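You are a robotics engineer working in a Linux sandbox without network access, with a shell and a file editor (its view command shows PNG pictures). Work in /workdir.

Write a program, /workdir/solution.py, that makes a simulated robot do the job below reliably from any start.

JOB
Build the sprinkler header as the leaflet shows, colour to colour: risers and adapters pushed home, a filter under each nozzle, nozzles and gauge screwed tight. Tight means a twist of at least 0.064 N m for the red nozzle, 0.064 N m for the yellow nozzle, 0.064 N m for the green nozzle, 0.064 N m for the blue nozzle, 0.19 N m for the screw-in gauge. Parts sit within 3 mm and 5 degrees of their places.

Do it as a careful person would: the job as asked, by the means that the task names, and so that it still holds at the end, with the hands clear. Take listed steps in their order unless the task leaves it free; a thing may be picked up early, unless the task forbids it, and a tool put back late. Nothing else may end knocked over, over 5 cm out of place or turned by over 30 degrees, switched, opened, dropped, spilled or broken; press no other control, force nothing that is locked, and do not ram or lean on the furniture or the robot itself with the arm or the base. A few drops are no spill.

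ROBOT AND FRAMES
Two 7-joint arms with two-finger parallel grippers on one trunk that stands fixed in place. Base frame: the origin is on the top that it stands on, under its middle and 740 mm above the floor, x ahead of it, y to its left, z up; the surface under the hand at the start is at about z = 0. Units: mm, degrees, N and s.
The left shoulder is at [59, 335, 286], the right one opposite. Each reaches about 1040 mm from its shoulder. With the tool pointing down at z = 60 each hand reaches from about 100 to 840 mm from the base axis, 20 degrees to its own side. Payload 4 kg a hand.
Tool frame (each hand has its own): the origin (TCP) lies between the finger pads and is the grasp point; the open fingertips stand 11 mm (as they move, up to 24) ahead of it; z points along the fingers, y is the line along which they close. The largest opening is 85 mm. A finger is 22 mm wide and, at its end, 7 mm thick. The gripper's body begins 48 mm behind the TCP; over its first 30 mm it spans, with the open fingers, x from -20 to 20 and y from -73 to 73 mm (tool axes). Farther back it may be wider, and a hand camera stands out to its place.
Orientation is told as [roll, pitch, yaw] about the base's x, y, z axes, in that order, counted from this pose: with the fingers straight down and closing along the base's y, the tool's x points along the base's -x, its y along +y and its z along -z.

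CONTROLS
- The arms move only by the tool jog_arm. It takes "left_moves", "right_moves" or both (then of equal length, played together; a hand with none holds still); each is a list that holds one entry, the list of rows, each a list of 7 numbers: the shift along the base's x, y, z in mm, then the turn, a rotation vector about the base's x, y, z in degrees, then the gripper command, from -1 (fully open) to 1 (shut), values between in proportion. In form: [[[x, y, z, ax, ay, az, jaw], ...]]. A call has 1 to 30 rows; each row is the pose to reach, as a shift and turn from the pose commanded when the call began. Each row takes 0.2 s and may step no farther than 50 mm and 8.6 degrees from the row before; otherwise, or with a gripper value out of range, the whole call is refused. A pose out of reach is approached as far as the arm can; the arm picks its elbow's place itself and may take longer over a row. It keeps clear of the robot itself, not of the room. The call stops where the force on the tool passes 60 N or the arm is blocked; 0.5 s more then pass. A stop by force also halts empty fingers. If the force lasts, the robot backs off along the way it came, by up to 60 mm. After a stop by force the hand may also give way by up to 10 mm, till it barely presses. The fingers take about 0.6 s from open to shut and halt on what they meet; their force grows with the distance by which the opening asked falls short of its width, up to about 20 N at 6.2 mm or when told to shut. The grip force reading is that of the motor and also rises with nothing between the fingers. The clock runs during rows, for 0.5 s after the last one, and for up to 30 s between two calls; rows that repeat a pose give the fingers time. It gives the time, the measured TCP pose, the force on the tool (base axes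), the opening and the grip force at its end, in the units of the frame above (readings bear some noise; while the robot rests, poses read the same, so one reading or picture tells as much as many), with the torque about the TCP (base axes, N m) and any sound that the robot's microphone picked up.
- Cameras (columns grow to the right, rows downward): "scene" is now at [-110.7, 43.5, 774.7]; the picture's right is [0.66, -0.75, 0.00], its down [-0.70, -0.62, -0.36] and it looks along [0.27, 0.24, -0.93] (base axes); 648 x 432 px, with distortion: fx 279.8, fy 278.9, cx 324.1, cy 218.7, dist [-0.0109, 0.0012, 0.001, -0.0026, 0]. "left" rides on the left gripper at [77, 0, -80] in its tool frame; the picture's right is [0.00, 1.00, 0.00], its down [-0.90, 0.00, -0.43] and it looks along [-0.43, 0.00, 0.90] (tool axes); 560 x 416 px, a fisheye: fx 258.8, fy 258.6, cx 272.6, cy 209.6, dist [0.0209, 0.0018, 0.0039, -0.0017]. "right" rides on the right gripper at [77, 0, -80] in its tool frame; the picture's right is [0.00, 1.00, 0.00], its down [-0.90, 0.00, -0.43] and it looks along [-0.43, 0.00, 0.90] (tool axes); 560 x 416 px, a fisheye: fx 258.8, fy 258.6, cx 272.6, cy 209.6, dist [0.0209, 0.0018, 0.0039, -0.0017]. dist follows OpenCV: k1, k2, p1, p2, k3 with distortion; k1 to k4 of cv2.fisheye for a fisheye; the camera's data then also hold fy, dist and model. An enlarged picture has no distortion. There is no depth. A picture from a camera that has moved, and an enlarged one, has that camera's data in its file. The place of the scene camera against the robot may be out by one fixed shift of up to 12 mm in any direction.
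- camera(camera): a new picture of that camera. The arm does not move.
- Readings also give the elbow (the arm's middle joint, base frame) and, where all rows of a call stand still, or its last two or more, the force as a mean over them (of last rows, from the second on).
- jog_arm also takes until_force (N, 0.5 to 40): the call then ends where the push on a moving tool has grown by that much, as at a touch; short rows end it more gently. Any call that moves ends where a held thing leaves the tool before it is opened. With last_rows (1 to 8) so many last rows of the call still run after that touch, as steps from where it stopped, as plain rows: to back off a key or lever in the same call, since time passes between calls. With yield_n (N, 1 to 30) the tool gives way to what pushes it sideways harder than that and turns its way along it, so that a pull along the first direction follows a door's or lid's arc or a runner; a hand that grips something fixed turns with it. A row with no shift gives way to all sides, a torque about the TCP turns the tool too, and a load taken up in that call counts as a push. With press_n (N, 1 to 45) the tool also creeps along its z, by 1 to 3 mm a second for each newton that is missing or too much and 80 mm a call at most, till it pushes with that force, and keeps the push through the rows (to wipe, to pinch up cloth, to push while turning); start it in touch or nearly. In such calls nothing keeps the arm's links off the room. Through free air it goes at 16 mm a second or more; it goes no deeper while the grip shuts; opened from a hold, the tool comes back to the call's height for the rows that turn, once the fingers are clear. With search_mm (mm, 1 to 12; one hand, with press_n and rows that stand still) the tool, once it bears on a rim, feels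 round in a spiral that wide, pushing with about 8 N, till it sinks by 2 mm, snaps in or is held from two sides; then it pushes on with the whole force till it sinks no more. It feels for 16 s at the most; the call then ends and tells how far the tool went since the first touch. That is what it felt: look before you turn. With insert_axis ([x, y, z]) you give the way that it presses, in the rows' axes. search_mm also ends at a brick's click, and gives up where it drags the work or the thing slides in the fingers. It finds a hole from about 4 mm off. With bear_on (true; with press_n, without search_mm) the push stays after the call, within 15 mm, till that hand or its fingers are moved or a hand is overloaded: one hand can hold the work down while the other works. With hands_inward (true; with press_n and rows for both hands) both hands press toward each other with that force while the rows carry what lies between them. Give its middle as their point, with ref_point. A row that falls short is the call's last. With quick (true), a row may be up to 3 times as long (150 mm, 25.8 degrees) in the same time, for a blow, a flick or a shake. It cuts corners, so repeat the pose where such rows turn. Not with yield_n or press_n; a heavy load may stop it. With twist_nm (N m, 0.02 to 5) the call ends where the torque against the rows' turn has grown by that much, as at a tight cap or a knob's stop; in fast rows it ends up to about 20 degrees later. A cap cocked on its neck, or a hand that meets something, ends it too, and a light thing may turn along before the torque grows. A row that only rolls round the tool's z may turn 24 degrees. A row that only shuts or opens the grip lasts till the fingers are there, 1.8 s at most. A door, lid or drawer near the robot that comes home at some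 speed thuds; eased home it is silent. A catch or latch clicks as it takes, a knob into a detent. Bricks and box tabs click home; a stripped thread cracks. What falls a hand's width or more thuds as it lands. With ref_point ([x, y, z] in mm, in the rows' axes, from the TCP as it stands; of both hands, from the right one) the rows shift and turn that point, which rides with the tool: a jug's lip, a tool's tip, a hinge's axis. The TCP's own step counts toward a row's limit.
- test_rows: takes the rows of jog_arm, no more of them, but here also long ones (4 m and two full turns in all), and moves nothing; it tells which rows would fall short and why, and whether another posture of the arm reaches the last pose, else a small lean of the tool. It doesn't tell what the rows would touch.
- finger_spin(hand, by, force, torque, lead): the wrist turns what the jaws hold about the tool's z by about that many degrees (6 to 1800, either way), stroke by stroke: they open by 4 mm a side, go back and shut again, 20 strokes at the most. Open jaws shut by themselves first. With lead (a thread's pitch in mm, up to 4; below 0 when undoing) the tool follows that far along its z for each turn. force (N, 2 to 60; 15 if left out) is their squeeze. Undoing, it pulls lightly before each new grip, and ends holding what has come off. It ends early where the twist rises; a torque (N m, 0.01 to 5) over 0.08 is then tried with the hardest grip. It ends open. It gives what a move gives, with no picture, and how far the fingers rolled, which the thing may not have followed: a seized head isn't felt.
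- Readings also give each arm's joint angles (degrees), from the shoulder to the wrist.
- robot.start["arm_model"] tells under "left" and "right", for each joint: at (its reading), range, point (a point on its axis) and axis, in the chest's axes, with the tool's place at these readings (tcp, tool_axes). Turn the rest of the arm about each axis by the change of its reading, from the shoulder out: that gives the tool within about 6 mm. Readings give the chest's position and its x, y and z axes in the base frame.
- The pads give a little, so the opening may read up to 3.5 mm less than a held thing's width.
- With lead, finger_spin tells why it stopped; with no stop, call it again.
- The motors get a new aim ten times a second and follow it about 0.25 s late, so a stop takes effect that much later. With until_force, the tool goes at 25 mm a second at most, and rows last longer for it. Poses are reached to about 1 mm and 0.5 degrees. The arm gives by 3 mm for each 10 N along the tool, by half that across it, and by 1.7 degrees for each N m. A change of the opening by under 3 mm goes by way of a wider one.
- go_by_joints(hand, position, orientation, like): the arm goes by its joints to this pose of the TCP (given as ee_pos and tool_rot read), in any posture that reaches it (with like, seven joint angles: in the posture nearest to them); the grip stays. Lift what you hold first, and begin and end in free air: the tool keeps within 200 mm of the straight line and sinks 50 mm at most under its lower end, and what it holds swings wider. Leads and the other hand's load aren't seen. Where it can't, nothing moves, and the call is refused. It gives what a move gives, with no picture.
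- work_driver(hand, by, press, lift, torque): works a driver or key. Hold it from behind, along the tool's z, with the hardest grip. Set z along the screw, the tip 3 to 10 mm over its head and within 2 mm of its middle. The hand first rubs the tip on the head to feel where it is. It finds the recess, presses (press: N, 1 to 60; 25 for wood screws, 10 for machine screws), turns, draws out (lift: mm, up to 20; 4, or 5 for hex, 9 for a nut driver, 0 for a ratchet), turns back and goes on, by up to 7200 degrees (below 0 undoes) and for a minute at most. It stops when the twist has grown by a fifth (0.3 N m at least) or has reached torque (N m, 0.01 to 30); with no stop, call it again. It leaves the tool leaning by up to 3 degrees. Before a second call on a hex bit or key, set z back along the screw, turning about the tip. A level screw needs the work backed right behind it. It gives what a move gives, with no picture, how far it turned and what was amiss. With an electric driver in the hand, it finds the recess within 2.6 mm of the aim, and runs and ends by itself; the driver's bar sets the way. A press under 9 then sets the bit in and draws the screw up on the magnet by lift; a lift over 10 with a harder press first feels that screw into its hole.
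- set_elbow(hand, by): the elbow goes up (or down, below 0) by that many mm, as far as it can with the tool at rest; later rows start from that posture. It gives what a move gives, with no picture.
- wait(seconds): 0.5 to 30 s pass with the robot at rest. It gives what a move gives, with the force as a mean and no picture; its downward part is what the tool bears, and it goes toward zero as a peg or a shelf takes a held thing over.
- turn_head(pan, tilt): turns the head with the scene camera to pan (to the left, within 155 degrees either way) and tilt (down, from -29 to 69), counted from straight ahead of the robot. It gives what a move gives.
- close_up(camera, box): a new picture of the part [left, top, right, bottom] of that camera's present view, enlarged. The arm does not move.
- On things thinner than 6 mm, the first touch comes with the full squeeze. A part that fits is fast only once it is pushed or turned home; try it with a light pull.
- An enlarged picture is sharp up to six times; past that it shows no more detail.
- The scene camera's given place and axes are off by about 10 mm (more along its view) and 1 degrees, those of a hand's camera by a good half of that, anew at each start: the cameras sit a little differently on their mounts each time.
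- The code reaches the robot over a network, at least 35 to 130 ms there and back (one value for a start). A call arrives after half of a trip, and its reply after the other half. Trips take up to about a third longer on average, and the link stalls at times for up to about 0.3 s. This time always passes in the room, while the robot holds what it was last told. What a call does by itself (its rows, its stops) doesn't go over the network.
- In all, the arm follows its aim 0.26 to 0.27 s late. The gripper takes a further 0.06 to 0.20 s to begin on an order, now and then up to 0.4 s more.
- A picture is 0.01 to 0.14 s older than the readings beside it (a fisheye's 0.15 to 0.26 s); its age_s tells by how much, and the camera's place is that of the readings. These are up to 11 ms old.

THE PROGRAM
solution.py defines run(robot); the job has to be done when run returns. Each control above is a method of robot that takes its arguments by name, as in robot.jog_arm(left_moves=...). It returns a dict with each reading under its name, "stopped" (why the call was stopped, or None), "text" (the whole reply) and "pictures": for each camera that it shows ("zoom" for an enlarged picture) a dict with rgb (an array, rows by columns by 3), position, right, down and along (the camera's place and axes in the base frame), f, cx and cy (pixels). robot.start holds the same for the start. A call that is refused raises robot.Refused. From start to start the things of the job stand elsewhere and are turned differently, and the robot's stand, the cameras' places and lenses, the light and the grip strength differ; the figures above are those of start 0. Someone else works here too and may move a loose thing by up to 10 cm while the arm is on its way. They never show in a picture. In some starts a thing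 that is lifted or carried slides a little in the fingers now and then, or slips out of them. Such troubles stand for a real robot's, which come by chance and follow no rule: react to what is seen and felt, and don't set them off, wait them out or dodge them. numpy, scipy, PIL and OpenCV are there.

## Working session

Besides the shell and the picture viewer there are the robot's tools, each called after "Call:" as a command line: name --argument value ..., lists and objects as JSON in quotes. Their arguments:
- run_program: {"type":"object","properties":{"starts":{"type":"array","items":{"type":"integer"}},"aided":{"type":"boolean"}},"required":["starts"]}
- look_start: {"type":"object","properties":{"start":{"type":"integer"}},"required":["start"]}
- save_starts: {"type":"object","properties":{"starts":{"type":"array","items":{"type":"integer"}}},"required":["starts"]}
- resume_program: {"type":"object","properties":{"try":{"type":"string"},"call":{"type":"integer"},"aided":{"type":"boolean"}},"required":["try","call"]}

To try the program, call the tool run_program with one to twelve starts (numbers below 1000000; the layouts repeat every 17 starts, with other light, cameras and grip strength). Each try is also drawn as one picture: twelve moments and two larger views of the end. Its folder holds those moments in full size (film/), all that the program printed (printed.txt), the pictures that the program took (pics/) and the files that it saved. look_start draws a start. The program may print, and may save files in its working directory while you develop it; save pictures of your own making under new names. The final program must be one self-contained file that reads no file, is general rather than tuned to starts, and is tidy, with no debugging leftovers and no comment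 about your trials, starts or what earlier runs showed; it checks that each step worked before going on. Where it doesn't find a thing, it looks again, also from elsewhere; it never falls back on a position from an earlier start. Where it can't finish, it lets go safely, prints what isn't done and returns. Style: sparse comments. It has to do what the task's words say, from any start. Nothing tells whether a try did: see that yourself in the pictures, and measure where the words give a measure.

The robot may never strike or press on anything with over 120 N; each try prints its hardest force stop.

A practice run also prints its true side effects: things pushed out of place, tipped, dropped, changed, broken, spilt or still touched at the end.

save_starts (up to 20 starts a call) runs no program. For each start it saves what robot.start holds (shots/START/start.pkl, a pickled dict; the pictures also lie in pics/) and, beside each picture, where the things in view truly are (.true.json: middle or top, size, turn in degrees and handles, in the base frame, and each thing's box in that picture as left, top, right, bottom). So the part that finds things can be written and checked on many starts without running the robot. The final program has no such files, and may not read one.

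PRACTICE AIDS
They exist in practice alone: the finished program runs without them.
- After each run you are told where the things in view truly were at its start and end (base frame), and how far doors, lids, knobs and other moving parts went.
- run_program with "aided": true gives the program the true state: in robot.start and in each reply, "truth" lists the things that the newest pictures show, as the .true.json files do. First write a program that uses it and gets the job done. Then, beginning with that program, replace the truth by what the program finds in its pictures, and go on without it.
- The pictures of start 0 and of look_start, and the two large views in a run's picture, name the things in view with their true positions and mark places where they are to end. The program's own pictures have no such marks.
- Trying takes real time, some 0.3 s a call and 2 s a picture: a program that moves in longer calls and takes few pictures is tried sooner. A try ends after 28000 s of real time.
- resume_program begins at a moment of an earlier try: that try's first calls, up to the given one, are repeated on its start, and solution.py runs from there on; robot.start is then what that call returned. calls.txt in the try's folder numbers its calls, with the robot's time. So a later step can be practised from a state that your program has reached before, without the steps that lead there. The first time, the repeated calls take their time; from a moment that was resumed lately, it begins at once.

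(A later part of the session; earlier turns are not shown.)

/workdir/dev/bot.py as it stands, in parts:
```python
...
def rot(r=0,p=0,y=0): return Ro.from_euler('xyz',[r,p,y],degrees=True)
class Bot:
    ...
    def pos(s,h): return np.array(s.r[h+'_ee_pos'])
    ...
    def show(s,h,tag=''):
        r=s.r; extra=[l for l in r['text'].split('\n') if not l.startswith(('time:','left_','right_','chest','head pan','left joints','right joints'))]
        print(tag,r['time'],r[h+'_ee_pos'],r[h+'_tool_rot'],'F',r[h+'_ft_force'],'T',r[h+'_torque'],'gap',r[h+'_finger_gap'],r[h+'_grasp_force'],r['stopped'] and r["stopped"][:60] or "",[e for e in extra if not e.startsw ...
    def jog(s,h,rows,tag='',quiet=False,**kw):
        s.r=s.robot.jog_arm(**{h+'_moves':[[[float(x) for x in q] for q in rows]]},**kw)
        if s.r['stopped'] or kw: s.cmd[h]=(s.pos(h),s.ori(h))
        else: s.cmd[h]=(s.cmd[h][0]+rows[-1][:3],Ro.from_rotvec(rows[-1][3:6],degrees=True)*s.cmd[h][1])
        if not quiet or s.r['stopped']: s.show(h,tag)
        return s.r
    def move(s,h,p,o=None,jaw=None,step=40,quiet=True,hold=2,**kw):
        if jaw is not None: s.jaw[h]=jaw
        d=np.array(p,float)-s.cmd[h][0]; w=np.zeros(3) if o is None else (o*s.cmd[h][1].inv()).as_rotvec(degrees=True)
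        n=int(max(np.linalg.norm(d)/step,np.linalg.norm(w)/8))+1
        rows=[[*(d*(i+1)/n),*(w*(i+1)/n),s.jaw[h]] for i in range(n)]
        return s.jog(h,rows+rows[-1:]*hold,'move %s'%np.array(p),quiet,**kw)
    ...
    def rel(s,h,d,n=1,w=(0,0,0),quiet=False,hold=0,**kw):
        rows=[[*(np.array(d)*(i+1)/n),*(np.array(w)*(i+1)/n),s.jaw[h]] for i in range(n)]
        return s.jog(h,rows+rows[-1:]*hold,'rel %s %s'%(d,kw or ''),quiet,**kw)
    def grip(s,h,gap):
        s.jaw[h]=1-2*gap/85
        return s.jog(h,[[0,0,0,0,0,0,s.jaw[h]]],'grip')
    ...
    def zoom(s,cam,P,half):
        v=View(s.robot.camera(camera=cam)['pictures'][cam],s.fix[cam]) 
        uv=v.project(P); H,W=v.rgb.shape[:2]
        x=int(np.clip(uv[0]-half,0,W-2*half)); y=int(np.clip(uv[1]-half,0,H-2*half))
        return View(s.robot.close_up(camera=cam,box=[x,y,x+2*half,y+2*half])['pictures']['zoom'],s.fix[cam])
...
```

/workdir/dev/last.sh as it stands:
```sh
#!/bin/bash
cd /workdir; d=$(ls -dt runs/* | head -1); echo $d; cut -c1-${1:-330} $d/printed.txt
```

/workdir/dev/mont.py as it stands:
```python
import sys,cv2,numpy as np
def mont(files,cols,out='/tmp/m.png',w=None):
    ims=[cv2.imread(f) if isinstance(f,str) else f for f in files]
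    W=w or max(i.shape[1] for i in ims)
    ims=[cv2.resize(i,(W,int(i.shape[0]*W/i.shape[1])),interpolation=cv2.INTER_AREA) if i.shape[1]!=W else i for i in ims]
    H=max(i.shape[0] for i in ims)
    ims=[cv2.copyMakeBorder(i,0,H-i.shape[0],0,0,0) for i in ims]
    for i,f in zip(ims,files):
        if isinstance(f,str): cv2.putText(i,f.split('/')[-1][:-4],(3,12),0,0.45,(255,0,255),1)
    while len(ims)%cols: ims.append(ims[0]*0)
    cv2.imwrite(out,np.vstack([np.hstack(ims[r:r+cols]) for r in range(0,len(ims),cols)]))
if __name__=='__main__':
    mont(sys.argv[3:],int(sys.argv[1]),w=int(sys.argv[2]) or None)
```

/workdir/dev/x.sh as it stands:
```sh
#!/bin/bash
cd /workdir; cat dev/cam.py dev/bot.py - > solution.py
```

```bash
cd /workdir; dev/last.sh 200 | sed 's/rel .0, 0, //' ; d=$(ls -dt runs/* | head -1); python3 dev/mont.py 5 400 $d/pics/*zoom.png; tail -1 $d/calls.txt
```

```text
runs/008_start6
move [330 260 200] 289.2 [326.5, 267.4, 218.0] [-2.6, -50.5, -84.9] F [-0.4, 0.1, -0.2] T [0.0, -0.03, 0.03] gap 0.0 23.9 stopped in row 8 (left hand): the arm was blocked (upper arm ['the left upper 
move [186 174  43] 301.9 [256.6, -26.0, 280.7] [-0.1, 0.1, 5.4] F [0.3, 0.7, 0.6] T [0.0, 0.01, -0.02] gap 50.1 0.0  ["right hand out of reach, approached as far as the arm can: row 1 (row 1: the arm 
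grip 303.1 [256.6, -26.0, 280.7] [-0.1, 0.1, 5.4] F [-0.6, -0.1, -0.1] T [-0.01, -0.01, -0.02] gap 0.2 25.0  ['hardest press of base, trunk or arm so far: 37 N', 'stops so far: 1']
25]  304.3 [256.8, -26.8, 305.4] [0.0, 0.1, 5.4] F [0.5, -0.2, -0.1] T [0.0, -0.03, 0.03] gap 0.2 24.8  ['hardest press of base, trunk or arm so far: 37 N', 'stops so far: 1']
move [251 -61 215] 318.2 [321.1, -263.0, 355.2] [-0.1, -0.3, 5.3] F [0.1, -0.5, -0.8] T [0.0, 0.01, 0.03] gap 0.2 24.8  ['hardest press of base, trunk or arm so far: 37 N', 'stops so far: 1']
-2.5]  319.5 [321.3, -262.9, 351.6] [-0.1, -0.3, 5.3] F [0.1, -0.8, 0.0] T [-0.01, 0.03, 0.0] gap 0.2 25.0  ['hardest press of base, trunk or arm so far: 37 N', 'stops so far: 1']
-2.5]  320.7 [321.3, -263.0, 348.5] [-0.1, -0.3, 5.3] F [0.0, -0.2, 0.7] T [-0.01, -0.02, 0.0] gap 0.2 25.0  ['hardest press of base, trunk or arm so far: 37 N', 'stops so far: 1']
-2.5]  321.9 [321.9, -263.0, 347.1] [-0.1, -0.3, 5.3] F [0.2, 0.0, 1.0] T [-0.01, 0.0, 0.0] gap 0.2 25.0  ['hardest press of base, trunk or arm so far: 37 N', 'stops so far: 1']
-2.5]  323.1 [322.2, -262.8, 344.7] [-0.1, -0.3, 5.3] F [-0.1, 0.1, -0.2] T [-0.04, 0.01, 0.03] gap 0.2 25.5  ['hardest press of base, trunk or arm so far: 37 N', 'stops so far: 1']
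-2.5]  324.3 [322.3, -262.9, 342.8] [-0.1, -0.3, 5.3] F [0.3, 0.0, -0.1] T [-0.02, -0.03, 0.06] gap 0.2 25.3  ['hardest press of base, trunk or arm so far: 37 N', 'stops so far: 1']
-2.5]  325.5 [321.4, -263.0, 340.2] [-0.1, -0.3, 5.3] F [0.2, 0.5, -0.3] T [-0.01, 0.0, 0.02] gap 0.2 24.7  ['hardest press of base, trunk or arm so far: 37 N', 'stops so far: 1']
-2.5]  326.8 [321.7, -262.9, 337.5] [-0.1, -0.3, 5.3] F [0.2, -0.1, 0.5] T [-0.01, 0.0, 0.01] gap 0.2 25.5  ['hardest press of base, trunk or arm so far: 37 N', 'stops so far: 1']
-2.5]  328.0 [321.9, -262.9, 335.5] [-0.1, -0.3, 5.3] F [-0.6, -0.9, -0.8] T [-0.01, 0.04, -0.01] gap 0.2 25.1  ['hardest press of base, trunk or arm so far: 37 N', 'stops so far: 1']
-2.5]  329.2 [321.7, -262.9, 333.5] [-0.1, -0.3, 5.3] F [0.5, -0.4, 0.6] T [-0.01, -0.02, 0.0] gap 0.2 24.4  ['hardest press of base, trunk or arm so far: 37 N', 'stops so far: 1']
-2.5]  330.4 [321.7, -262.0, 330.1] [-0.1, -0.3, 5.3] F [0.3, 0.5, -0.3] T [0.0, -0.02, 0.0] gap 0.2 25.3  ['hardest press of base, trunk or arm so far: 37 N', 'stops so far: 1']
-2.5]  331.5 [321.8, -261.8, 328.0] [-0.1, -0.3, 5.3] F [-0.5, 1.1, 0.3] T [0.04, -0.01, 0.0] gap 0.2 25.4  ['hardest press of base, trunk or arm so far: 37 N', 'stops so far: 1']
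-2.5]  332.7 [322.0, -262.1, 325.6] [-0.1, -0.3, 5.3] F [0.3, -0.4, -0.2] T [0.01, 0.0, 0.02] gap 0.2 25.1  ['hardest press of base, trunk or arm so far: 37 N', 'stops so far: 1']
-2.5]  333.9 [321.9, -262.1, 322.7] [-0.1, -0.3, 5.3] F [-0.3, 1.0, 0.0] T [-0.01, 0.01, 0.03] gap 0.2 24.7  ['hardest press of base, trunk or arm so far: 37 N', 'stops so far: 1']
-2.5]  335.1 [321.9, -262.0, 320.5] [-0.1, -0.3, 5.3] F [-0.1, 0.0, -0.1] T [-0.02, -0.01, -0.02] gap 0.2 25.5  ['hardest press of base, trunk or arm so far: 37 N', 'stops so far: 1']
grip 336.5 [321.9, -262.0, 320.4] [-0.1, -0.3, 5.3] F [0.2, -0.4, 0.0] T [-0.04, 0.01, 0.02] gap 49.8 0.0  ['hardest press of base, trunk or arm so far: 37 N', 'stops so far: 1']
move [ 229.7 -209.    57. ] 343.4 [300.8, -411.2, 198.1] [0.1, -0.3, 5.4] F [-0.5, 0.1, -1.5] T [0.05, 0.03, 0.0] gap 29.8 0.1  ['hardest press of base, trunk or arm so far: 37 N', 'stops so far: 1']
grip 344.5 [300.7, -411.2, 198.1] [0.1, -0.3, 5.4] F [0.1, -0.3, 0.1] T [-0.02, -0.01, -0.02] gap 0.0 24.4  ['hardest press of base, trunk or arm so far: 37 N', 'stops so far: 1']
25]  345.7 [301.5, -410.8, 221.5] [0.1, -0.3, 5.5] F [0.6, -0.9, 0.5] T [-0.01, 0.0, 0.02] gap 0.0 25.1  ['hardest press of base, trunk or arm so far: 37 N', 'stops so far: 1']
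move [251 -61 249] 361.3 [322.2, -263.0, 388.4] [0.0, -0.4, 5.7] F [0.1, -0.5, 0.1] T [-0.02, -0.01, -0.02] gap 0.0 25.1  ['hardest press of base, trunk or arm so far: 37 N', 'stops so far: 1']
-2.5]  362.7 [322.5, -262.9, 386.5] [0.0, -0.4, 5.7] F [0.1, 0.0, 0.0] T [-0.02, 0.02, -0.01] gap 0.0 25.2  ['hardest press of base, trunk or arm so far: 37 N', 'stops so far: 1']
-2.5]  363.9 [322.4, -262.2, 383.8] [0.0, -0.4, 5.7] F [0.4, -0.2, 0.0] T [-0.02, 0.0, -0.02] gap 0.0 25.0  ['hardest press of base, trunk or arm so far: 37 N', 'stops so far: 1']
-2.5]  365.1 [322.4, -263.1, 380.9] [0.0, -0.4, 5.7] F [0.4, -0.1, 0.0] T [0.0, -0.01, 0.01] gap 0.0 24.9  ['hardest press of base, trunk or arm so far: 37 N', 'stops so far: 1']
-2.5]  366.3 [322.5, -263.3, 379.5] [0.0, -0.4, 5.7] F [-0.3, -0.4, -1.0] T [-0.01, 0.02, -0.01] gap 0.0 24.8  ['hardest press of base, trunk or arm so far: 37 N', 'stops so far: 1']
-2.5]  367.4 [322.4, -263.0, 377.1] [0.0, -0.4, 5.7] F [-0.2, -0.3, -0.2] T [-0.01, 0.01, -0.02] gap 0.0 24.9  ['hardest press of base, trunk or arm so far: 37 N', 'stops so far: 1']
-2.5]  368.6 [322.3, -263.3, 374.7] [0.0, -0.4, 5.7] F [0.5, -0.3, 0.7] T [-0.02, 0.01, 0.02] gap 0.0 24.7  ['hardest press of base, trunk or arm so far: 37 N', 'stops so far: 1']
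-2.5]  369.8 [322.7, -263.3, 372.3] [0.0, -0.4, 5.7] F [-0.7, 0.2, -0.3] T [-0.01, -0.03, 0.0] gap 0.0 24.7  ['hardest press of base, trunk or arm so far: 37 N', 'stops so far: 1']
-2.5]  371.0 [322.6, -263.3, 369.1] [0.0, -0.4, 5.7] F [0.3, -0.1, -0.7] T [-0.01, 0.0, 0.01] gap 0.0 24.7  ['hardest press of base, trunk or arm so far: 37 N', 'stops so far: 1']
-2.5]  372.2 [322.4, -263.3, 366.6] [0.0, -0.4, 5.7] F [0.4, 0.9, -0.4] T [0.01, 0.03, -0.03] gap 0.0 25.0  ['hardest press of base, trunk or arm so far: 37 N', 'stops so far: 1']
-2.5]  373.4 [322.4, -263.2, 364.5] [0.0, -0.4, 5.7] F [0.1, 0.6, -0.1] T [-0.01, 0.03, 0.0] gap 0.0 24.9  ['hardest press of base, trunk or arm so far: 37 N', 'stops so far: 1']
-2.5]  374.6 [322.4, -263.2, 362.3] [0.0, -0.4, 5.7] F [0.3, 0.5, -0.9] T [-0.01, -0.01, 0.0] gap 0.0 24.7  ['hardest press of base, trunk or arm so far: 37 N', 'stops so far: 1']
-2.5]  375.8 [321.5, -263.3, 359.2] [0.0, -0.4, 5.7] F [-0.1, 0.0, -1.1] T [0.03, 0.02, -0.03] gap 0.0 24.6  ['hardest press of base, trunk or arm so far: 37 N', 'stops so far: 1']
-2.5]  377.0 [321.5, -263.2, 356.1] [0.0, -0.4, 5.7] F [-0.9, 1.0, -0.4] T [0.02, 0.03, -0.06] gap 0.0 25.0  ['hardest press of base, trunk or arm so far: 37 N', 'stops so far: 1']
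-2.5]  378.2 [321.3, -263.3, 353.7] [0.0, -0.4, 5.7] F [0.4, 0.3, 0.2] T [0.0, 0.0, -0.02] gap 0.0 24.9  ['hardest press of base, trunk or arm so far: 37 N', 'stops so far: 1']
grip 379.5 [321.3, -263.3, 353.7] [0.0, -0.4, 5.7] F [-0.2, 0.5, 0.5] T [0.01, 0.0, 0.01] gap 30.3 0.1  ['hardest press of base, trunk or arm so far: 37 N', 'stops so far: 1']
move [154  45  29] 387.9 [224.9, -156.1, 168.5] [0.1, -0.3, 5.6] F [-0.3, -0.1, 0.7] T [0.0, 0.01, -0.02] gap 50.0 0.1  ['hardest press of base, trunk or arm so far: 37 N', 'stops so far: 1']
grip 389.3 [225.0, -156.1, 168.5] [0.1, -0.3, 5.6] F [0.2, 0.5, 0.1] T [0.01, -0.03, -0.01] gap 0.0 25.3  ['hardest press of base, trunk or arm so far: 37 N', 'stops so far: 1']
25]  390.4 [224.9, -156.5, 193.6] [0.1, -0.3, 5.7] F [0.1, -0.7, 0.1] T [0.0, 0.0, -0.03] gap 0.0 25.2  ['hardest press of base, trunk or arm so far: 37 N', 'stops so far: 1']
move [251 -61 245] 405.3 [319.3, -263.6, 384.8] [-0.1, -0.2, 5.5] F [-0.3, 0.0, -0.3] T [0.05, 0.01, 0.0] gap 0.0 25.6  ['hardest press of base, trunk or arm so far: 37 N', 'stops so far: 1']
-2]  406.7 [320.7, -263.4, 383.1] [0.0, -0.2, 5.5] F [-1.0, -0.6, 0.7] T [0.0, 0.02, 0.0] gap 0.0 25.1  ['hardest press of base, trunk or arm so far: 37 N', 'stops so far: 1']
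-2]  407.9 [321.0, -263.7, 380.2] [-0.1, -0.2, 5.5] F [0.5, -0.1, 0.5] T [0.03, -0.03, 0.05] gap 0.0 24.8  ['hardest press of base, trunk or arm so far: 37 N', 'stops so far: 1']
-2]  409.1 [320.8, -262.5, 378.3] [-0.1, -0.2, 5.5] F [-0.1, -0.5, 0.7] T [0.01, -0.01, 0.0] gap 0.0 25.1  ['hardest press of base, trunk or arm so far: 37 N', 'stops so far: 1']
-2]  410.3 [321.6, -262.3, 376.8] [0.0, -0.2, 5.5] F [0.4, -0.2, -0.5] T [0.01, -0.02, -0.02] gap 0.0 25.4  ['hardest press of base, trunk or arm so far: 37 N', 'stops so far: 1']
-2]  411.5 [321.4, -262.5, 374.7] [-0.1, -0.2, 5.5] F [-0.6, -0.2, -0.4] T [0.04, -0.02, 0.0] gap 0.0 25.0  ['hardest press of base, trunk or arm so far: 37 N', 'stops so far: 1']
-2]  412.7 [321.4, -262.4, 372.8] [0.0, -0.2, 5.5] F [-0.1, -0.5, 0.2] T [0.04, -0.02, -0.01] gap 0.0 25.3  ['hardest press of base, trunk or arm so far: 37 N', 'stops so far: 1']
-2]  413.8 [322.6, -262.2, 370.2] [0.0, -0.2, 5.5] F [-0.9, -0.2, -0.8] T [-0.01, 0.02, -0.01] gap 0.0 24.5  ['hardest press of base, trunk or arm so far: 37 N', 'stops so far: 1']
-2]  415.1 [322.3, -262.4, 367.9] [-0.1, -0.2, 5.5] F [0.1, 0.4, 0.9] T [0.0, 0.05, -0.01] gap 0.0 24.8  ['hardest press of base, trunk or arm so far: 37 N', 'stops so far: 1']
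-2]  416.3 [322.5, -262.4, 366.8] [0.0, -0.2, 5.5] F [0.3, -0.2, 0.1] T [-0.02, -0.01, 0.0] gap 0.0 24.8  ['hardest press of base, trunk or arm so far: 37 N', 'stops so far: 1']
-2]  417.5 [322.6, -262.5, 364.4] [-0.1, -0.2, 5.5] F [0.0, -0.8, 1.4] T [0.02, 0.03, 0.0] gap 0.0 25.0  ['hardest press of base, trunk or arm so far: 37 N', 'stops so far: 1']
-2]  418.7 [322.6, -262.4, 362.6] [-0.1, -0.2, 5.5] F [0.6, -0.1, -0.8] T [0.0, -0.03, 0.0] gap 0.0 24.7  ['hardest press of base, trunk or arm so far: 37 N', 'stops so far: 1']
-2]  419.9 [322.6, -262.4, 360.6] [-0.1, -0.2, 5.5] F [0.3, 0.2, 0.4] T [0.01, 0.0, 0.01] gap 0.0 25.0  ['hardest press of base, trunk or arm so far: 37 N', 'stops so far: 1']
174 420.0 s close_up
```

View /tmp/m.png

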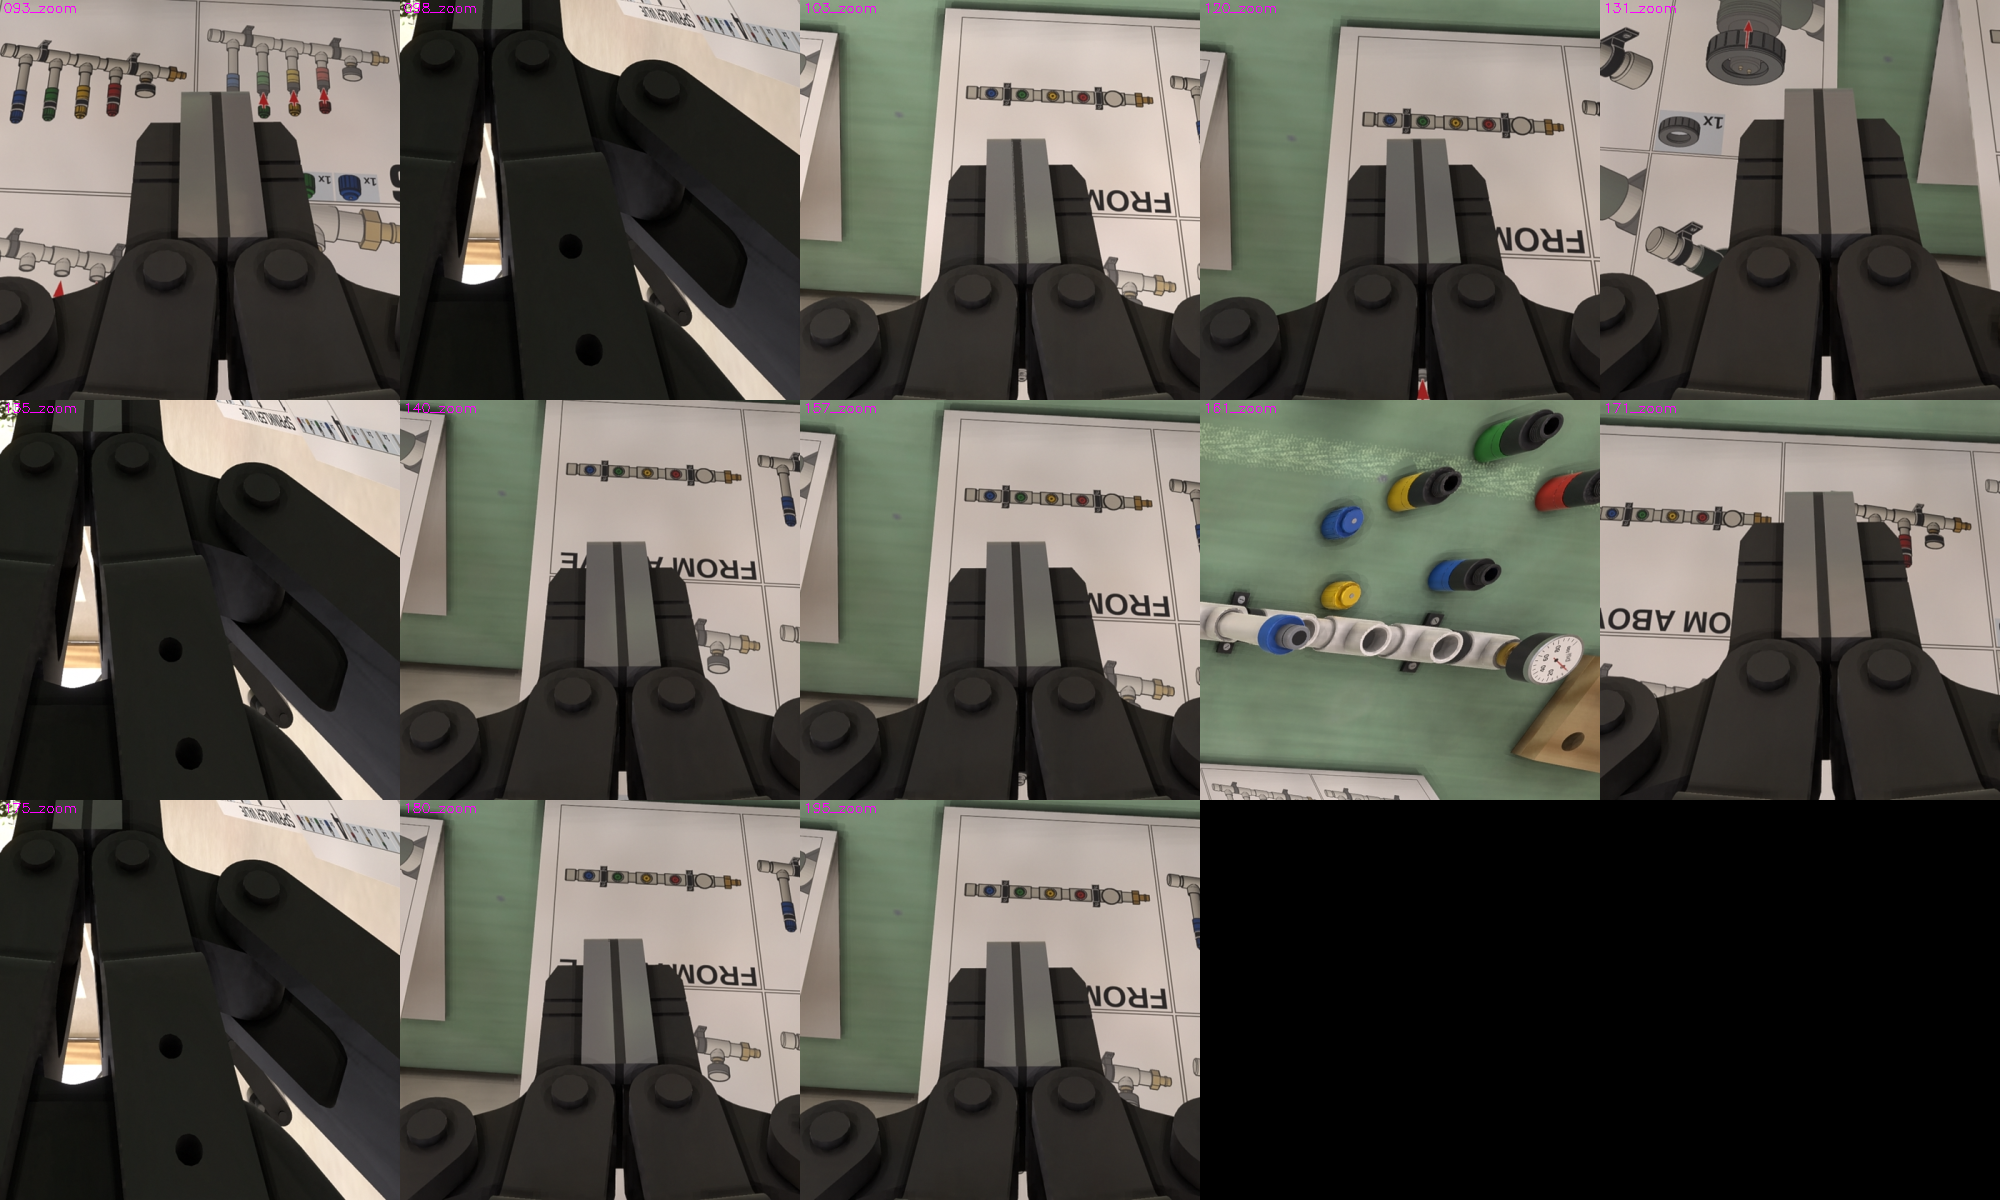

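```bash
cd /workdir; head -2 runs/008_start6/printed.txt | cut -c100-900
python3 - <<'E'
s=open('/workdir/dev/bot.py').read()
s=s.replace("if s.r['stopped'] or kw: s.cmd","if 'out of reach' in s.r['text'] or 'blocked' in s.r['text']: print(s.r['text'][-400:]); raise SystemError\n        if s.r['stopped'] or kw: s.cmd")
s=s.replace("'left joints','right joints'","'left joints','right joints','hardest','stops so'")
open('/workdir/dev/bot.py','w').write(s)
E
dev/x.sh <<'E'
def run(robot):
    b=Bot(robot); L='left'; R='right'
    b.move(L,[350,200,300]); b.move(L,[380,500,330],rot())
    b.move(R,[300,-220,280],rot(0,0,45)); b.move(R,[250,0,280],rot())
    def pick(x,y,z,gap):
        b.move(R,[x,y,270],rot(),jaw=1-2*gap/85); b.move(R,[x,y,z+25]); b.move(R,[x,y,z],rot(),quiet=False,step=15)
        b.grip(R,0); b.rel(R,[0,0,25],3); b.move(R,[x,y,270])
        b.zoom(R,b.pos(R)-[0,0,15],60)
    def push(z,n,d,lim):
        b.move(R,[*S,270]); b.move(R,[*S,z],quiet=False); b.zoom(R,b.pos(R)-[0,0,25],70)
        for i in range(n): 
            b.rel(R,[0,0,-d],1,hold=1,quiet=True); print(b.pos(R),b.r['right_ft_force'],'heard' in b.r['text'])
            if b.r['right_ft_force'][2]>lim: break
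        b.zoom(R,b.pos(R)-[0,0,25],70)
    S=[251,-61]
    pick(186,174,43,50); push(215,14,2.5,22); b.grip(R,50); b.move(R,[*S,270])
    pick(229.7,-209,57,30); push(249,14,2.5,4); b.grip(R,30); b.move(R,[*S,250]); b.zoom(R,[*S,200],60); b.move(R,[*S,270])
    pick(154,45,29,50); push(245,12,2,4)
E
```

```text
03, 0.03] gap 0.0 23.9 stopped in row 8 (left hand): the arm was blocked (upper arm ['the left upper arm leant on something, up to 42 N', 'hardest press of base, trunk or arm so far: 37 N', 'stops so far: 1']
02] gap 50.1 0.0  ["right hand out of reach, approached as far as the arm can: row 1 (row 1: the arm would meet the robot's body; short by 13.0 mm and 0.0 degrees)", 'hardest press of base, trunk or arm so far: 37 N', 'stops so far: 1']
```

Call:
resume_program --try "007_start6" --call 65

```text
start 6: the program crashed; ended at 294 s after 4 calls; force stops 0; side effects: none; picture: runs/009_start6/film.png
truly, at the start (base frame, mm): filter screen middle [184.0, -205.0, 27.0], turned -94.0 degrees; filter screen middle [180.0, -251.0, 27.0], turned -94.0 degrees; filter screen middle [230.0, -209.0, 27.0], turned -94.0 degrees; filter screen middle [226.0, -254.0, 27.0], turned -94.0 degrees; red-collared riser middle [274.0, 397.0, 43.0], turned -95.0 degrees; red spray adapter middle [110.0, 239.0, 24.0], turned -99.0 degrees; red nozzle middle [219.0, -92.0, 13.0], turned -126.0 degrees; yellow-collared riser middle [339.0, 451.0, 52.0], turned -95.0 degrees; yellow spray adapter middle [124.0, 98.0, 24.0], turned -92.0 degrees; yellow nozzle middle [214.0, 71.0, 13.0], turned -55.0 degrees; green-collared riser middle [279.0, 457.0, 61.0], turned -95.0 degrees; green spray adapter middle [80.0, 159.0, 24.0], turned -118.0 degrees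; green nozzle middle [125.0, -148.0, 13.0], turned -101.0 degrees; blue-collared riser middle [334.0, 392.0, 70.0], turned -95.0 degrees; blue spray adapter middle [186.0, 174.0, 24.0], turned -70.0 degrees; blue nozzle middle [154.0, 45.0, 13.0], turned -60.0 degrees
truly, at the end (base frame, mm): filter screen middle [184.0, -205.0, 27.0], turned -95.0 degrees; filter screen middle [180.0, -251.0, 27.0], turned -95.0 degrees; filter screen middle [230.0, -209.0, 27.0], turned -95.0 degrees; filter screen middle [226.0, -255.0, 27.0], turned -95.0 degrees; red-collared riser middle [274.0, 397.0, 43.0], turned -95.0 degrees; red spray adapter middle [110.0, 239.0, 24.0], turned -99.0 degrees; red nozzle middle [219.0, -92.0, 13.0], turned -126.0 degrees; yellow-collared riser middle [339.0, 451.0, 52.0], turned -95.0 degrees; yellow spray adapter middle [124.0, 98.0, 24.0], turned -92.0 degrees; yellow nozzle middle [214.0, 71.0, 13.0], turned -55.0 degrees; green-collared riser middle [279.0, 457.0, 61.0], turned -95.0 degrees; green spray adapter middle [80.0, 159.0, 24.0], turned -118.0 degrees; green nozzle middle [125.0, -148.0, 13.0], turned -101.0 degrees; blue-collared riser middle [251.0, -61.0, 107.0], turned -96.0 degrees; blue spray adapter middle [186.0, 174.0, 24.0], turned -70.0 degrees; blue nozzle middle [154.0, 45.0, 13.0], turned -60.0 degrees
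.6, 100.9, -42.0, 91.9, -175.3]
right_elbow: [-56.7, -56.3, 585.2]
right hand out of reach, approached as far as the arm can: row 6 (row 6: the arm would meet the robot's body; short by 40.0 mm and 8.0 degrees)
right joints allow a turn about the tool's z of: [0.0, -360.0]
chest position: [-0.1, 0.1, 285.8]
chest axes: [[1.0, 0.0, 0.0], [0.0, 1.0, 0.0], [0.0, 0.0, 1.0]]
head pan, tilt: [4.2, 67.5]
Traceback (most recent call last):
  File "solution.py", line 114, in run
    b.move(R,[300,-220,280],rot(0,0,45)); b.move(R,[250,0,280],rot())
                                          ~~~~~~^^^^^^^^^^^^^^^^^^^^^
  File "solution.py", line 86, in move
    return s.jog(h,rows+rows[-1:]*hold,'move %s'%np.array(p),quiet,**kw)
           ~~~~~^^^^^^^^^^^^^^^^^^^^^^^^^^^^^^^^^^^^^^^^^^^^^^^^^^^^^^^^
  File "solution.py", line 76, in jog
    if 'out of reach' in s.r['text'] or 'blocked' in s.r['text']: print(s.r['text'][-400:]); raise SystemError
                                                                                             ^^^^^^^^^^^^^^^^^
SystemError
```

```bash
cd /workdir; dev/last.sh 200 | head -24 ; d=$(ls -dt runs/* | head -1); python3 dev/mont.py 5 400 $d/pics/*zoom.png; tail -1 $d/calls.txt
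```

```text
runs/009_start6
.6, 100.9, -42.0, 91.9, -175.3]
right_elbow: [-56.7, -56.3, 585.2]
right hand out of reach, approached as far as the arm can: row 6 (row 6: the arm would meet the robot's body; short by 40.0 mm and 8.0 degrees)
right joints allow a turn about the tool's z of: [0.0, -360.0]
chest position: [-0.1, 0.1, 285.8]
chest axes: [[1.0, 0.0, 0.0], [0.0, 1.0, 0.0], [0.0, 0.0, 1.0]]
head pan, tilt: [4.2, 67.5]
Traceback (most recent call last):
  File "solution.py", line 114, in run
    b.move(R,[300,-220,280],rot(0,0,45)); b.move(R,[250,0,280],rot())
                                          ~~~~~~^^^^^^^^^^^^^^^^^^^^^
  File "solution.py", line 86, in move
    return s.jog(h,rows+rows[-1:]*hold,'move %s'%np.array(p),quiet,**kw)
           ~~~~~^^^^^^^^^^^^^^^^^^^^^^^^^^^^^^^^^^^^^^^^^^^^^^^^^^^^^^^^
  File "solution.py", line 76, in jog
    if 'out of reach' in s.r['text'] or 'blocked' in s.r['text']: print(s.r['text'][-400:]); raise SystemError
                                                                                             ^^^^^^^^^^^^^^^^^
SystemError
69 293.6 s jog_arm[ WARN:0@0.025] global loadsave.cpp:275 findDecoder imread_('runs/009_start6/pics/*zoom.png'): can't open/read file: check file path/integrity
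Traceback (most recent call last):
  File "/workdir/dev/mont.py", line 13, in <module>
    mont(sys.argv[3:],int(sys.argv[1]),w=int(sys.argv[2]) or None)
    ~~~~^^^^^^^^^^^^^^^^^^^^^^^^^^^^^^^^^^^^^^^^^^^^^^^^^^^^^^^^^^
  File "/workdir/dev/mont.py", line 5, in mont
    ims=[cv2.resize(i,(W,int(i.shape[0]*W/i.shape[1])),interpolation=cv2.INTER_AREA) if i.shape[1]!=W else i for i in ims]
                                                                                        ^^^^^^^
AttributeError: 'NoneType' object has no attribute 'shape'
```

View /tmp/m.png

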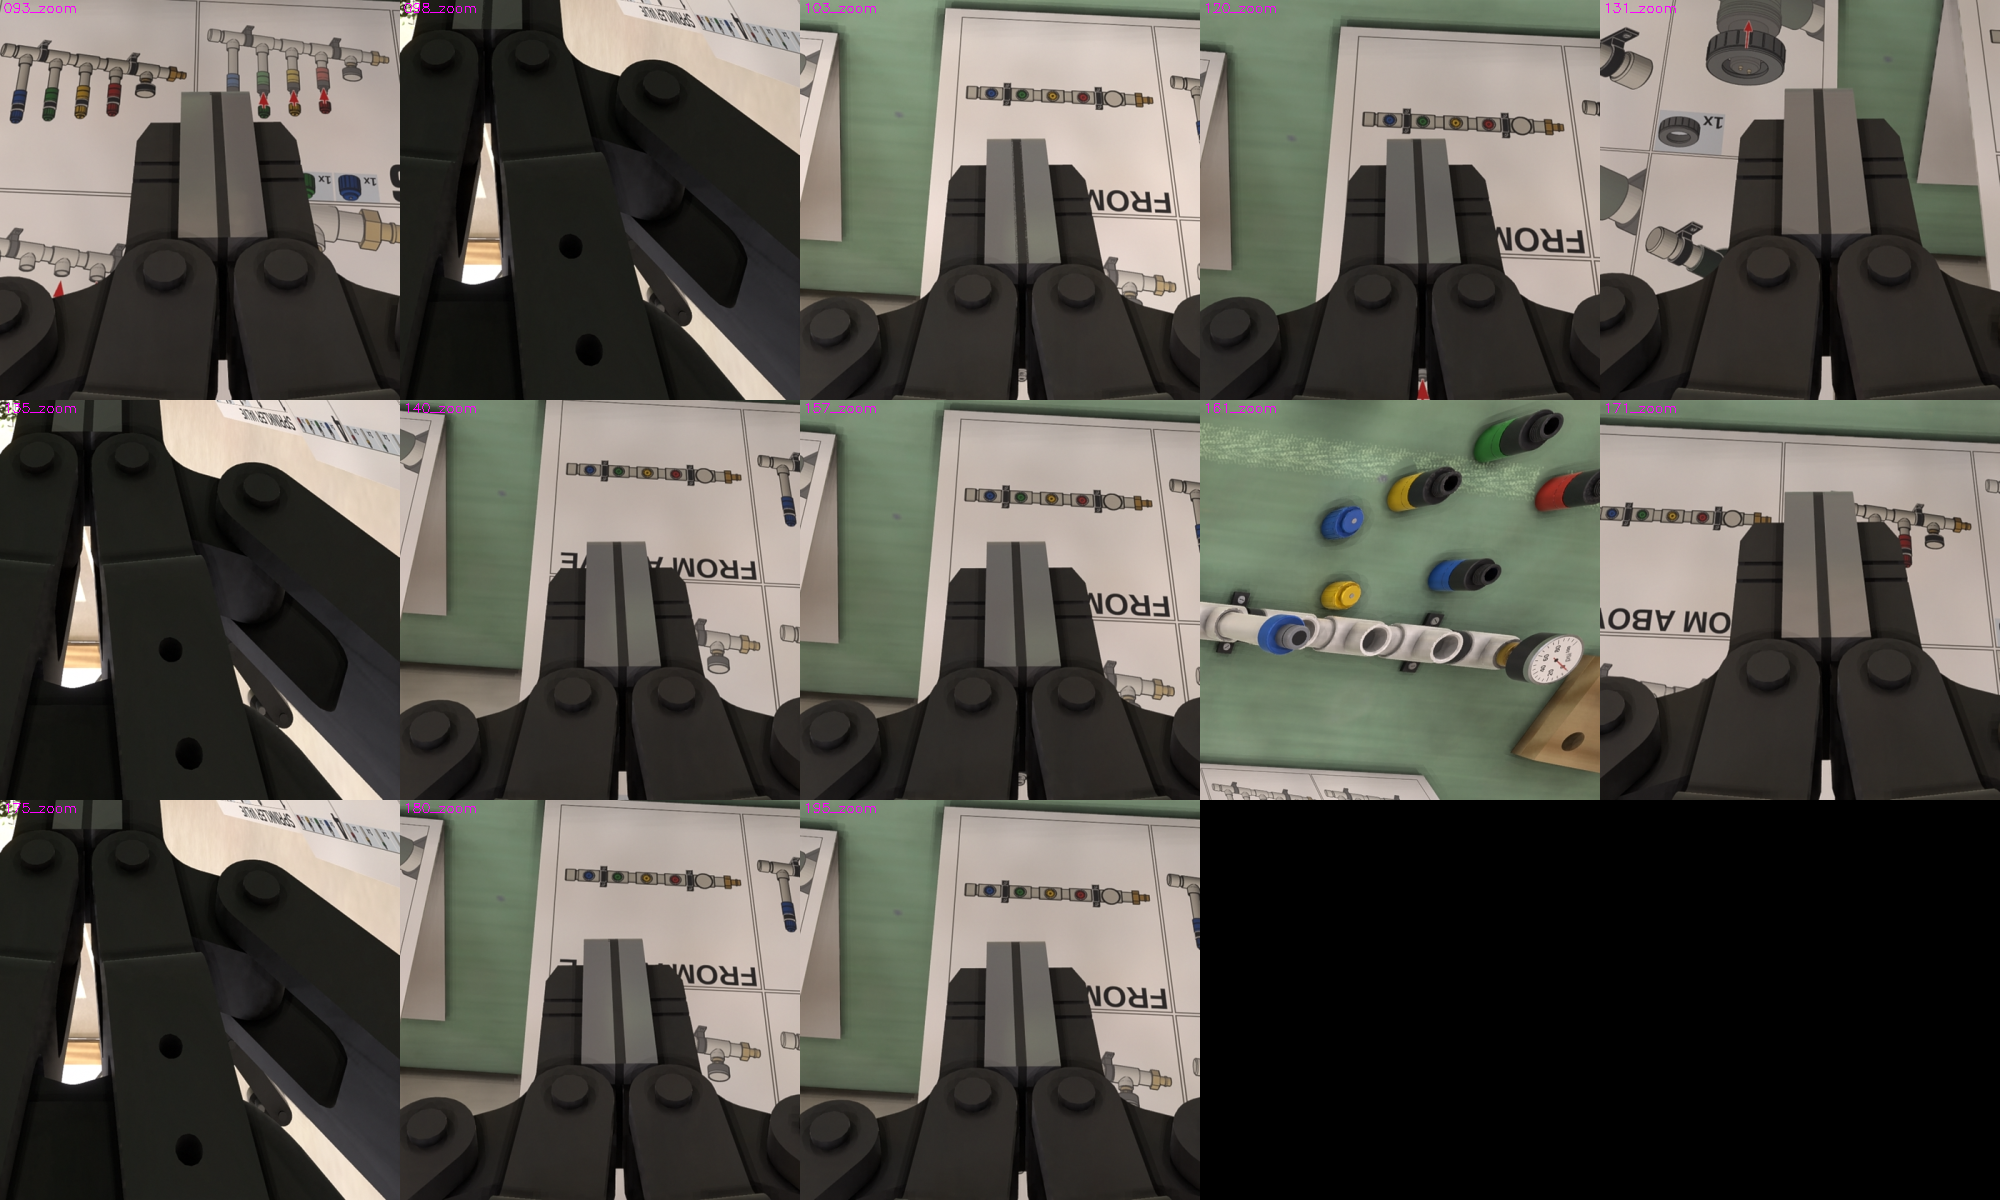

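```bash
cd /workdir
cat >> dev/bot.py <<'E'
FLIP=np.diag([-1.,1,-1])
def ik(h,p,o,sw=0):
    sg=1 if h=='left' else -1
    M=np.diag([1.,sg,1]); T=M@o.as_matrix()@FLIP@M
    w=M@np.array(p,float)-T[:,2]*309.5-[60,330,285.8]
    D=np.linalg.norm(w); a,b=420.8,314.3
    q4=np.pi-np.arccos(np.clip((a*a+b*b-D*D)/(2*a*b),-1,1))
    az=np.arctan2(w[1],w[0]); q2=np.arccos(w[2]/D)-np.arccos(np.clip((a*a+D*D-b*b)/(2*a*D),-1,1))
    F=Ro.from_euler('ZY',[az,q2+q4]).as_matrix()
    W=F.T@T
    q5,q6,q7=Ro.from_matrix(W).as_euler('ZYZ')
    return np.degrees([-az,q2,0,q4,q5,q6,(q7+2*np.pi)%(2*np.pi)-np.pi])
def go(s,h,p,o,quiet=False,like=None):
    q=ik(h,p,o) if like is None else like; t=s.r['time']
    s.r=s.robot.go_by_joints(hand=h,position=[float(x) for x in p],orientation=[float(x) for x in o.as_euler('xyz',degrees=True)],like=[float(x) for x in q])
    s.cmd[h]=(np.array(p,float),o)
    if not quiet: print('go',h,p,round(s.r['time']-t,1),s.pos(h),s.r[h+'_tool_rot'],'like',np.round(q),'got',s.r[h+'_joint angles'],s.r['stopped'] or '',[l for l in s.r['text'].split('\n') if not l.startswith(('time:','left','right','chest','head pan'))] or '')
Bot.go=go
E
cat > /tmp/d.py <<'E'
exec(open('/workdir/dev/cam.py').read()); exec(open('/workdir/dev/bot.py').read())
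print(ik('left',[280,30,120],rot(0,0,50)),[52.3, 23.9, -1.5, 116.2, 1.0, 39.8, 75.6])
print(ik('left',[260,30,150],rot(20,0,0)),[54.6, 31.6, -13.3, 99.9, 15.7, 68.7, 105.0])
print(ik('right',[376,-8.4,354],rot(0,0,0)),[45.8, 19.0, 0.7, 74.6, -0.2, 86.3, 134.9])
E
python3 /tmp/d.py
dev/x.sh <<'E'
def run(robot):
    b=Bot(robot); L='left'; R='right'
    def G(*a,**k):
        try: b.go(*a,**k)
        except robot.Refused as e: print('refused',a[:2],e)
    G(L,[300,600,300],rot())
    G(R,[330,-100,300],rot(0,0,180))
    G(R,[330,-100,300],rot(0,35,180)*rot(0,-70,0))
    robot.camera(camera=R)
    G(R,[400,-200,400],rot(0,0,135)*rot(0,-55,0))
    robot.camera(camera=R)
    G(L,[400,150,300],rot(0,0,0))
    G(R,[400,-150,330],rot(0,0,90)*rot(0,-65,0))
    robot.camera(camera=R)
    b.grip(L,27); robot.camera(camera=R)
    G(L,[400,150,300],rot(0,0,90))
    robot.camera(camera=R)
    G(R,[300,-600,300],rot())
    G(L,[300,50,250],rot(0,0,0))
    G(L,[300,50,250],rot(0,0,-100))
    G(L,[300,-250,250],rot(0,0,0))
    G(L,[300,-200,250],rot(0,0,0),like=ik(L,[300,-200,250],rot())+[15,5,25,0,-10,0,0])
    G(L,[300,-200,250],rot(0,0,0))
    G(L,[300,-200,150],rot(0,0,0))
    G(L,[305,-200,150],rot(0,0,0))
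    print(b.r['text'][-300:])
E
```

```text
[ 53.75  23.88   0.   116.21  -0.    39.91  76.25] [52.3, 23.9, -1.5, 116.2, 1.0, 39.8, 75.6]
[ 63.77  30.8    0.   100.26   9.43  67.31 111.18] [54.6, 31.6, -13.3, 99.9, 15.7, 68.7, 105.0]
[ 45.5   19.03   0.    74.64  -0.    86.33 134.5 ] [45.8, 19.0, 0.7, 74.6, -0.2, 86.3, 134.9]
```

Call:
run_program --starts '[6]'

```text
start 6: the program ran to its end; ended at 92 s after 21 calls; force stops 0; side effects: none; picture: runs/010_start6/film.png
truly, at the start (base frame, mm): filter screen middle [184.0, -205.0, 27.0], turned -94.0 degrees; filter screen middle [180.0, -251.0, 27.0], turned -94.0 degrees; filter screen middle [230.0, -209.0, 27.0], turned -94.0 degrees; filter screen middle [226.0, -254.0, 27.0], turned -94.0 degrees; red-collared riser middle [274.0, 397.0, 43.0], turned -95.0 degrees; red spray adapter middle [110.0, 239.0, 24.0], turned -99.0 degrees; red nozzle middle [219.0, -92.0, 13.0], turned -126.0 degrees; yellow-collared riser middle [339.0, 451.0, 52.0], turned -95.0 degrees; yellow spray adapter middle [124.0, 98.0, 24.0], turned -92.0 degrees; yellow nozzle middle [214.0, 71.0, 13.0], turned -55.0 degrees; green-collared riser middle [279.0, 457.0, 61.0], turned -95.0 degrees; green spray adapter middle [80.0, 159.0, 24.0], turned -118.0 degrees; green nozzle middle [125.0, -148.0, 13.0], turned -101.0 degrees; blue-collared riser middle [334.0, 392.0, 70.0], turned -95.0 degrees; blue spray adapter middle [186.0, 174.0, 24.0], turned -70.0 degrees; blue nozzle middle [154.0, 45.0, 13.0], turned -60.0 degrees
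truly, at the end (base frame, mm): filter screen middle [184.0, -205.0, 27.0], turned -94.0 degrees; filter screen middle [180.0, -251.0, 27.0], turned -94.0 degrees; filter screen middle [230.0, -209.0, 27.0], turned -94.0 degrees; filter screen middle [226.0, -254.0, 27.0], turned -94.0 degrees; red-collared riser middle [274.0, 397.0, 43.0], turned -95.0 degrees; red spray adapter middle [110.0, 239.0, 24.0], turned -99.0 degrees; red nozzle middle [219.0, -92.0, 13.0], turned -126.0 degrees; yellow-collared riser middle [339.0, 451.0, 52.0], turned -95.0 degrees; yellow spray adapter middle [124.0, 98.0, 24.0], turned -92.0 degrees; yellow nozzle middle [214.0, 71.0, 13.0], turned -55.0 degrees; green-collared riser middle [279.0, 457.0, 61.0], turned -95.0 degrees; green spray adapter middle [80.0, 159.0, 24.0], turned -118.0 degrees; green nozzle middle [125.0, -148.0, 13.0], turned -101.0 degrees; blue-collared riser middle [334.0, 392.0, 70.0], turned -95.0 degrees; blue spray adapter middle [186.0, 174.0, 24.0], turned -70.0 degrees; blue nozzle middle [154.0, 45.0, 13.0], turned -60.0 degrees
, -100, 300] 2.4 [330.6 -99.8 299.6] [-0.1, -34.9, -179.8] like [ 27.  29.   0.  79. -16. 103. -26.] got [26.9, 29.2, -0.3, 79.3, -15.4, 102.8, -26.2]  
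go right [400, -200, 400] 2.5 [ 399.7 -200.5  399.9] [-0.1, -54.8, 135.2] like [ -5.  31.   0.  72. -37. 119. -45.] got [-9.8, 31.0, -7.5, 71.9, -34.5, 117.5, -47.8]  
go left [400, 150, 300] 15.1 [400.2 150.5 299.8] [0.0, -0.1, 0.2] like [ 28.  11.   0.  95.   0.  74. 152.] got [24.2, 11.5, -4.3, 95.0, 1.0, 73.5, 151.1]  
go right [400, -150, 330] 2.7 [ 400.1 -149.8  329.6] [-0.4, -65.3, 90.4] like [-16.  19.   0. 117. -61.  83. -43.] got [-17.8, 18.7, -1.3, 117.1, -61.0, 82.8, -42.3]  
grip 44.3 [400.2, 150.5, 299.8] [0.0, -0.1, 0.2] F [0.5, 0.3, -0.6] T [-0.03, -0.02, -0.02] gap 27.3 0.0  
go left [400, 150, 300] 5.4 [400.1 150.1 299.7] [0.0, -0.2, 90.1] like [28. 11.  0. 95.  0. 74. 62.] got [29.1, 11.4, 1.5, 95.0, -0.1, 73.7, 62.3]  
go right [300, -600, 300] 5.3 [ 300.2 -599.6  300.6] [0.2, 0.2, 0.0] like [ -48.    8.    0.   99.    0.   73. -132.] got [-43.8, 8.4, 5.5, 98.7, -0.8, 73.3, -130.5]  
go left [300, 50, 250] 4.2 [300.4  50.1 249.7] [0.2, -0.1, 0.2] like [ 49.  12.   0. 104.   0.  64. 131.] got [45.3, 12.2, -4.9, 104.0, 1.4, 64.0, 129.1]  
go left [300, 50, 250] 13.8 [300.2  50.3 249.7] [0.0, -0.2, -100.0] like [  49.   12.    0.  104.   -0.   64. -129.] got [49.6, 11.7, 0.7, 104.5, -0.3, 63.7, -128.8]  
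go left [300, -250, 250] 12.9 [ 300.1 -250.2  249.9] [0.2, 0.0, -0.1] like [ 68.  48.   0.  43.   0.  89. 112.] got [66.6, 48.5, -2.3, 42.6, 1.7, 89.1, 111.9]  
go left [300, -200, 250] 1.6 [ 299.8 -200.3  250.2] [0.1, -0.1, -0.1] like [ 81.  45.  25.  59. -10.  81. 114.] got [73.5, 40.4, 17.2, 59.0, -11.1, 82.0, 121.4]  
go left [300, -200, 250] 1.7 [ 300.2 -200.3  250.2] [0.1, -0.1, -0.1] like [ 66.  40.   0.  59.   0.  81. 114.] got [65.1, 40.3, -1.1, 58.4, 0.8, 81.4, 114.1]  
go left [300, -200, 150] 1.5 [ 300.2 -199.8  149.8] [0.2, 0.0, -0.1] like [ 66.  44.   0.  69.   0.  66. 114.] got [64.4, 44.6, -2.2, 69.1, 1.8, 66.4, 113.4]  
go left [305, -200, 150] 0.8 [ 304.8 -200.   149.5] [0.1, 0.0, -0.1] like [ 65.  45.   0.  69.   0.  66. 115.] got [64.0, 44.8, -2.3, 68.7, 1.9, 66.6, 113.8]  
orque: [-0.01, 0.01, -0.02]
right_finger_gap: 84.9
right_grasp_force: 0.0
right_joint angles: [-43.9, 8.5, 5.5, 98.6, -0.8, 73.3, -130.4]
right_elbow: [102.4, -376.4, 702.6]
chest position: [-0.1, 0.1, 285.8]
chest axes: [[1.0, 0.0, 0.0], [0.0, 1.0, 0.0], [0.0, 0.0, 1.0]]
head pan, tilt: [4.2, 67.5]
```

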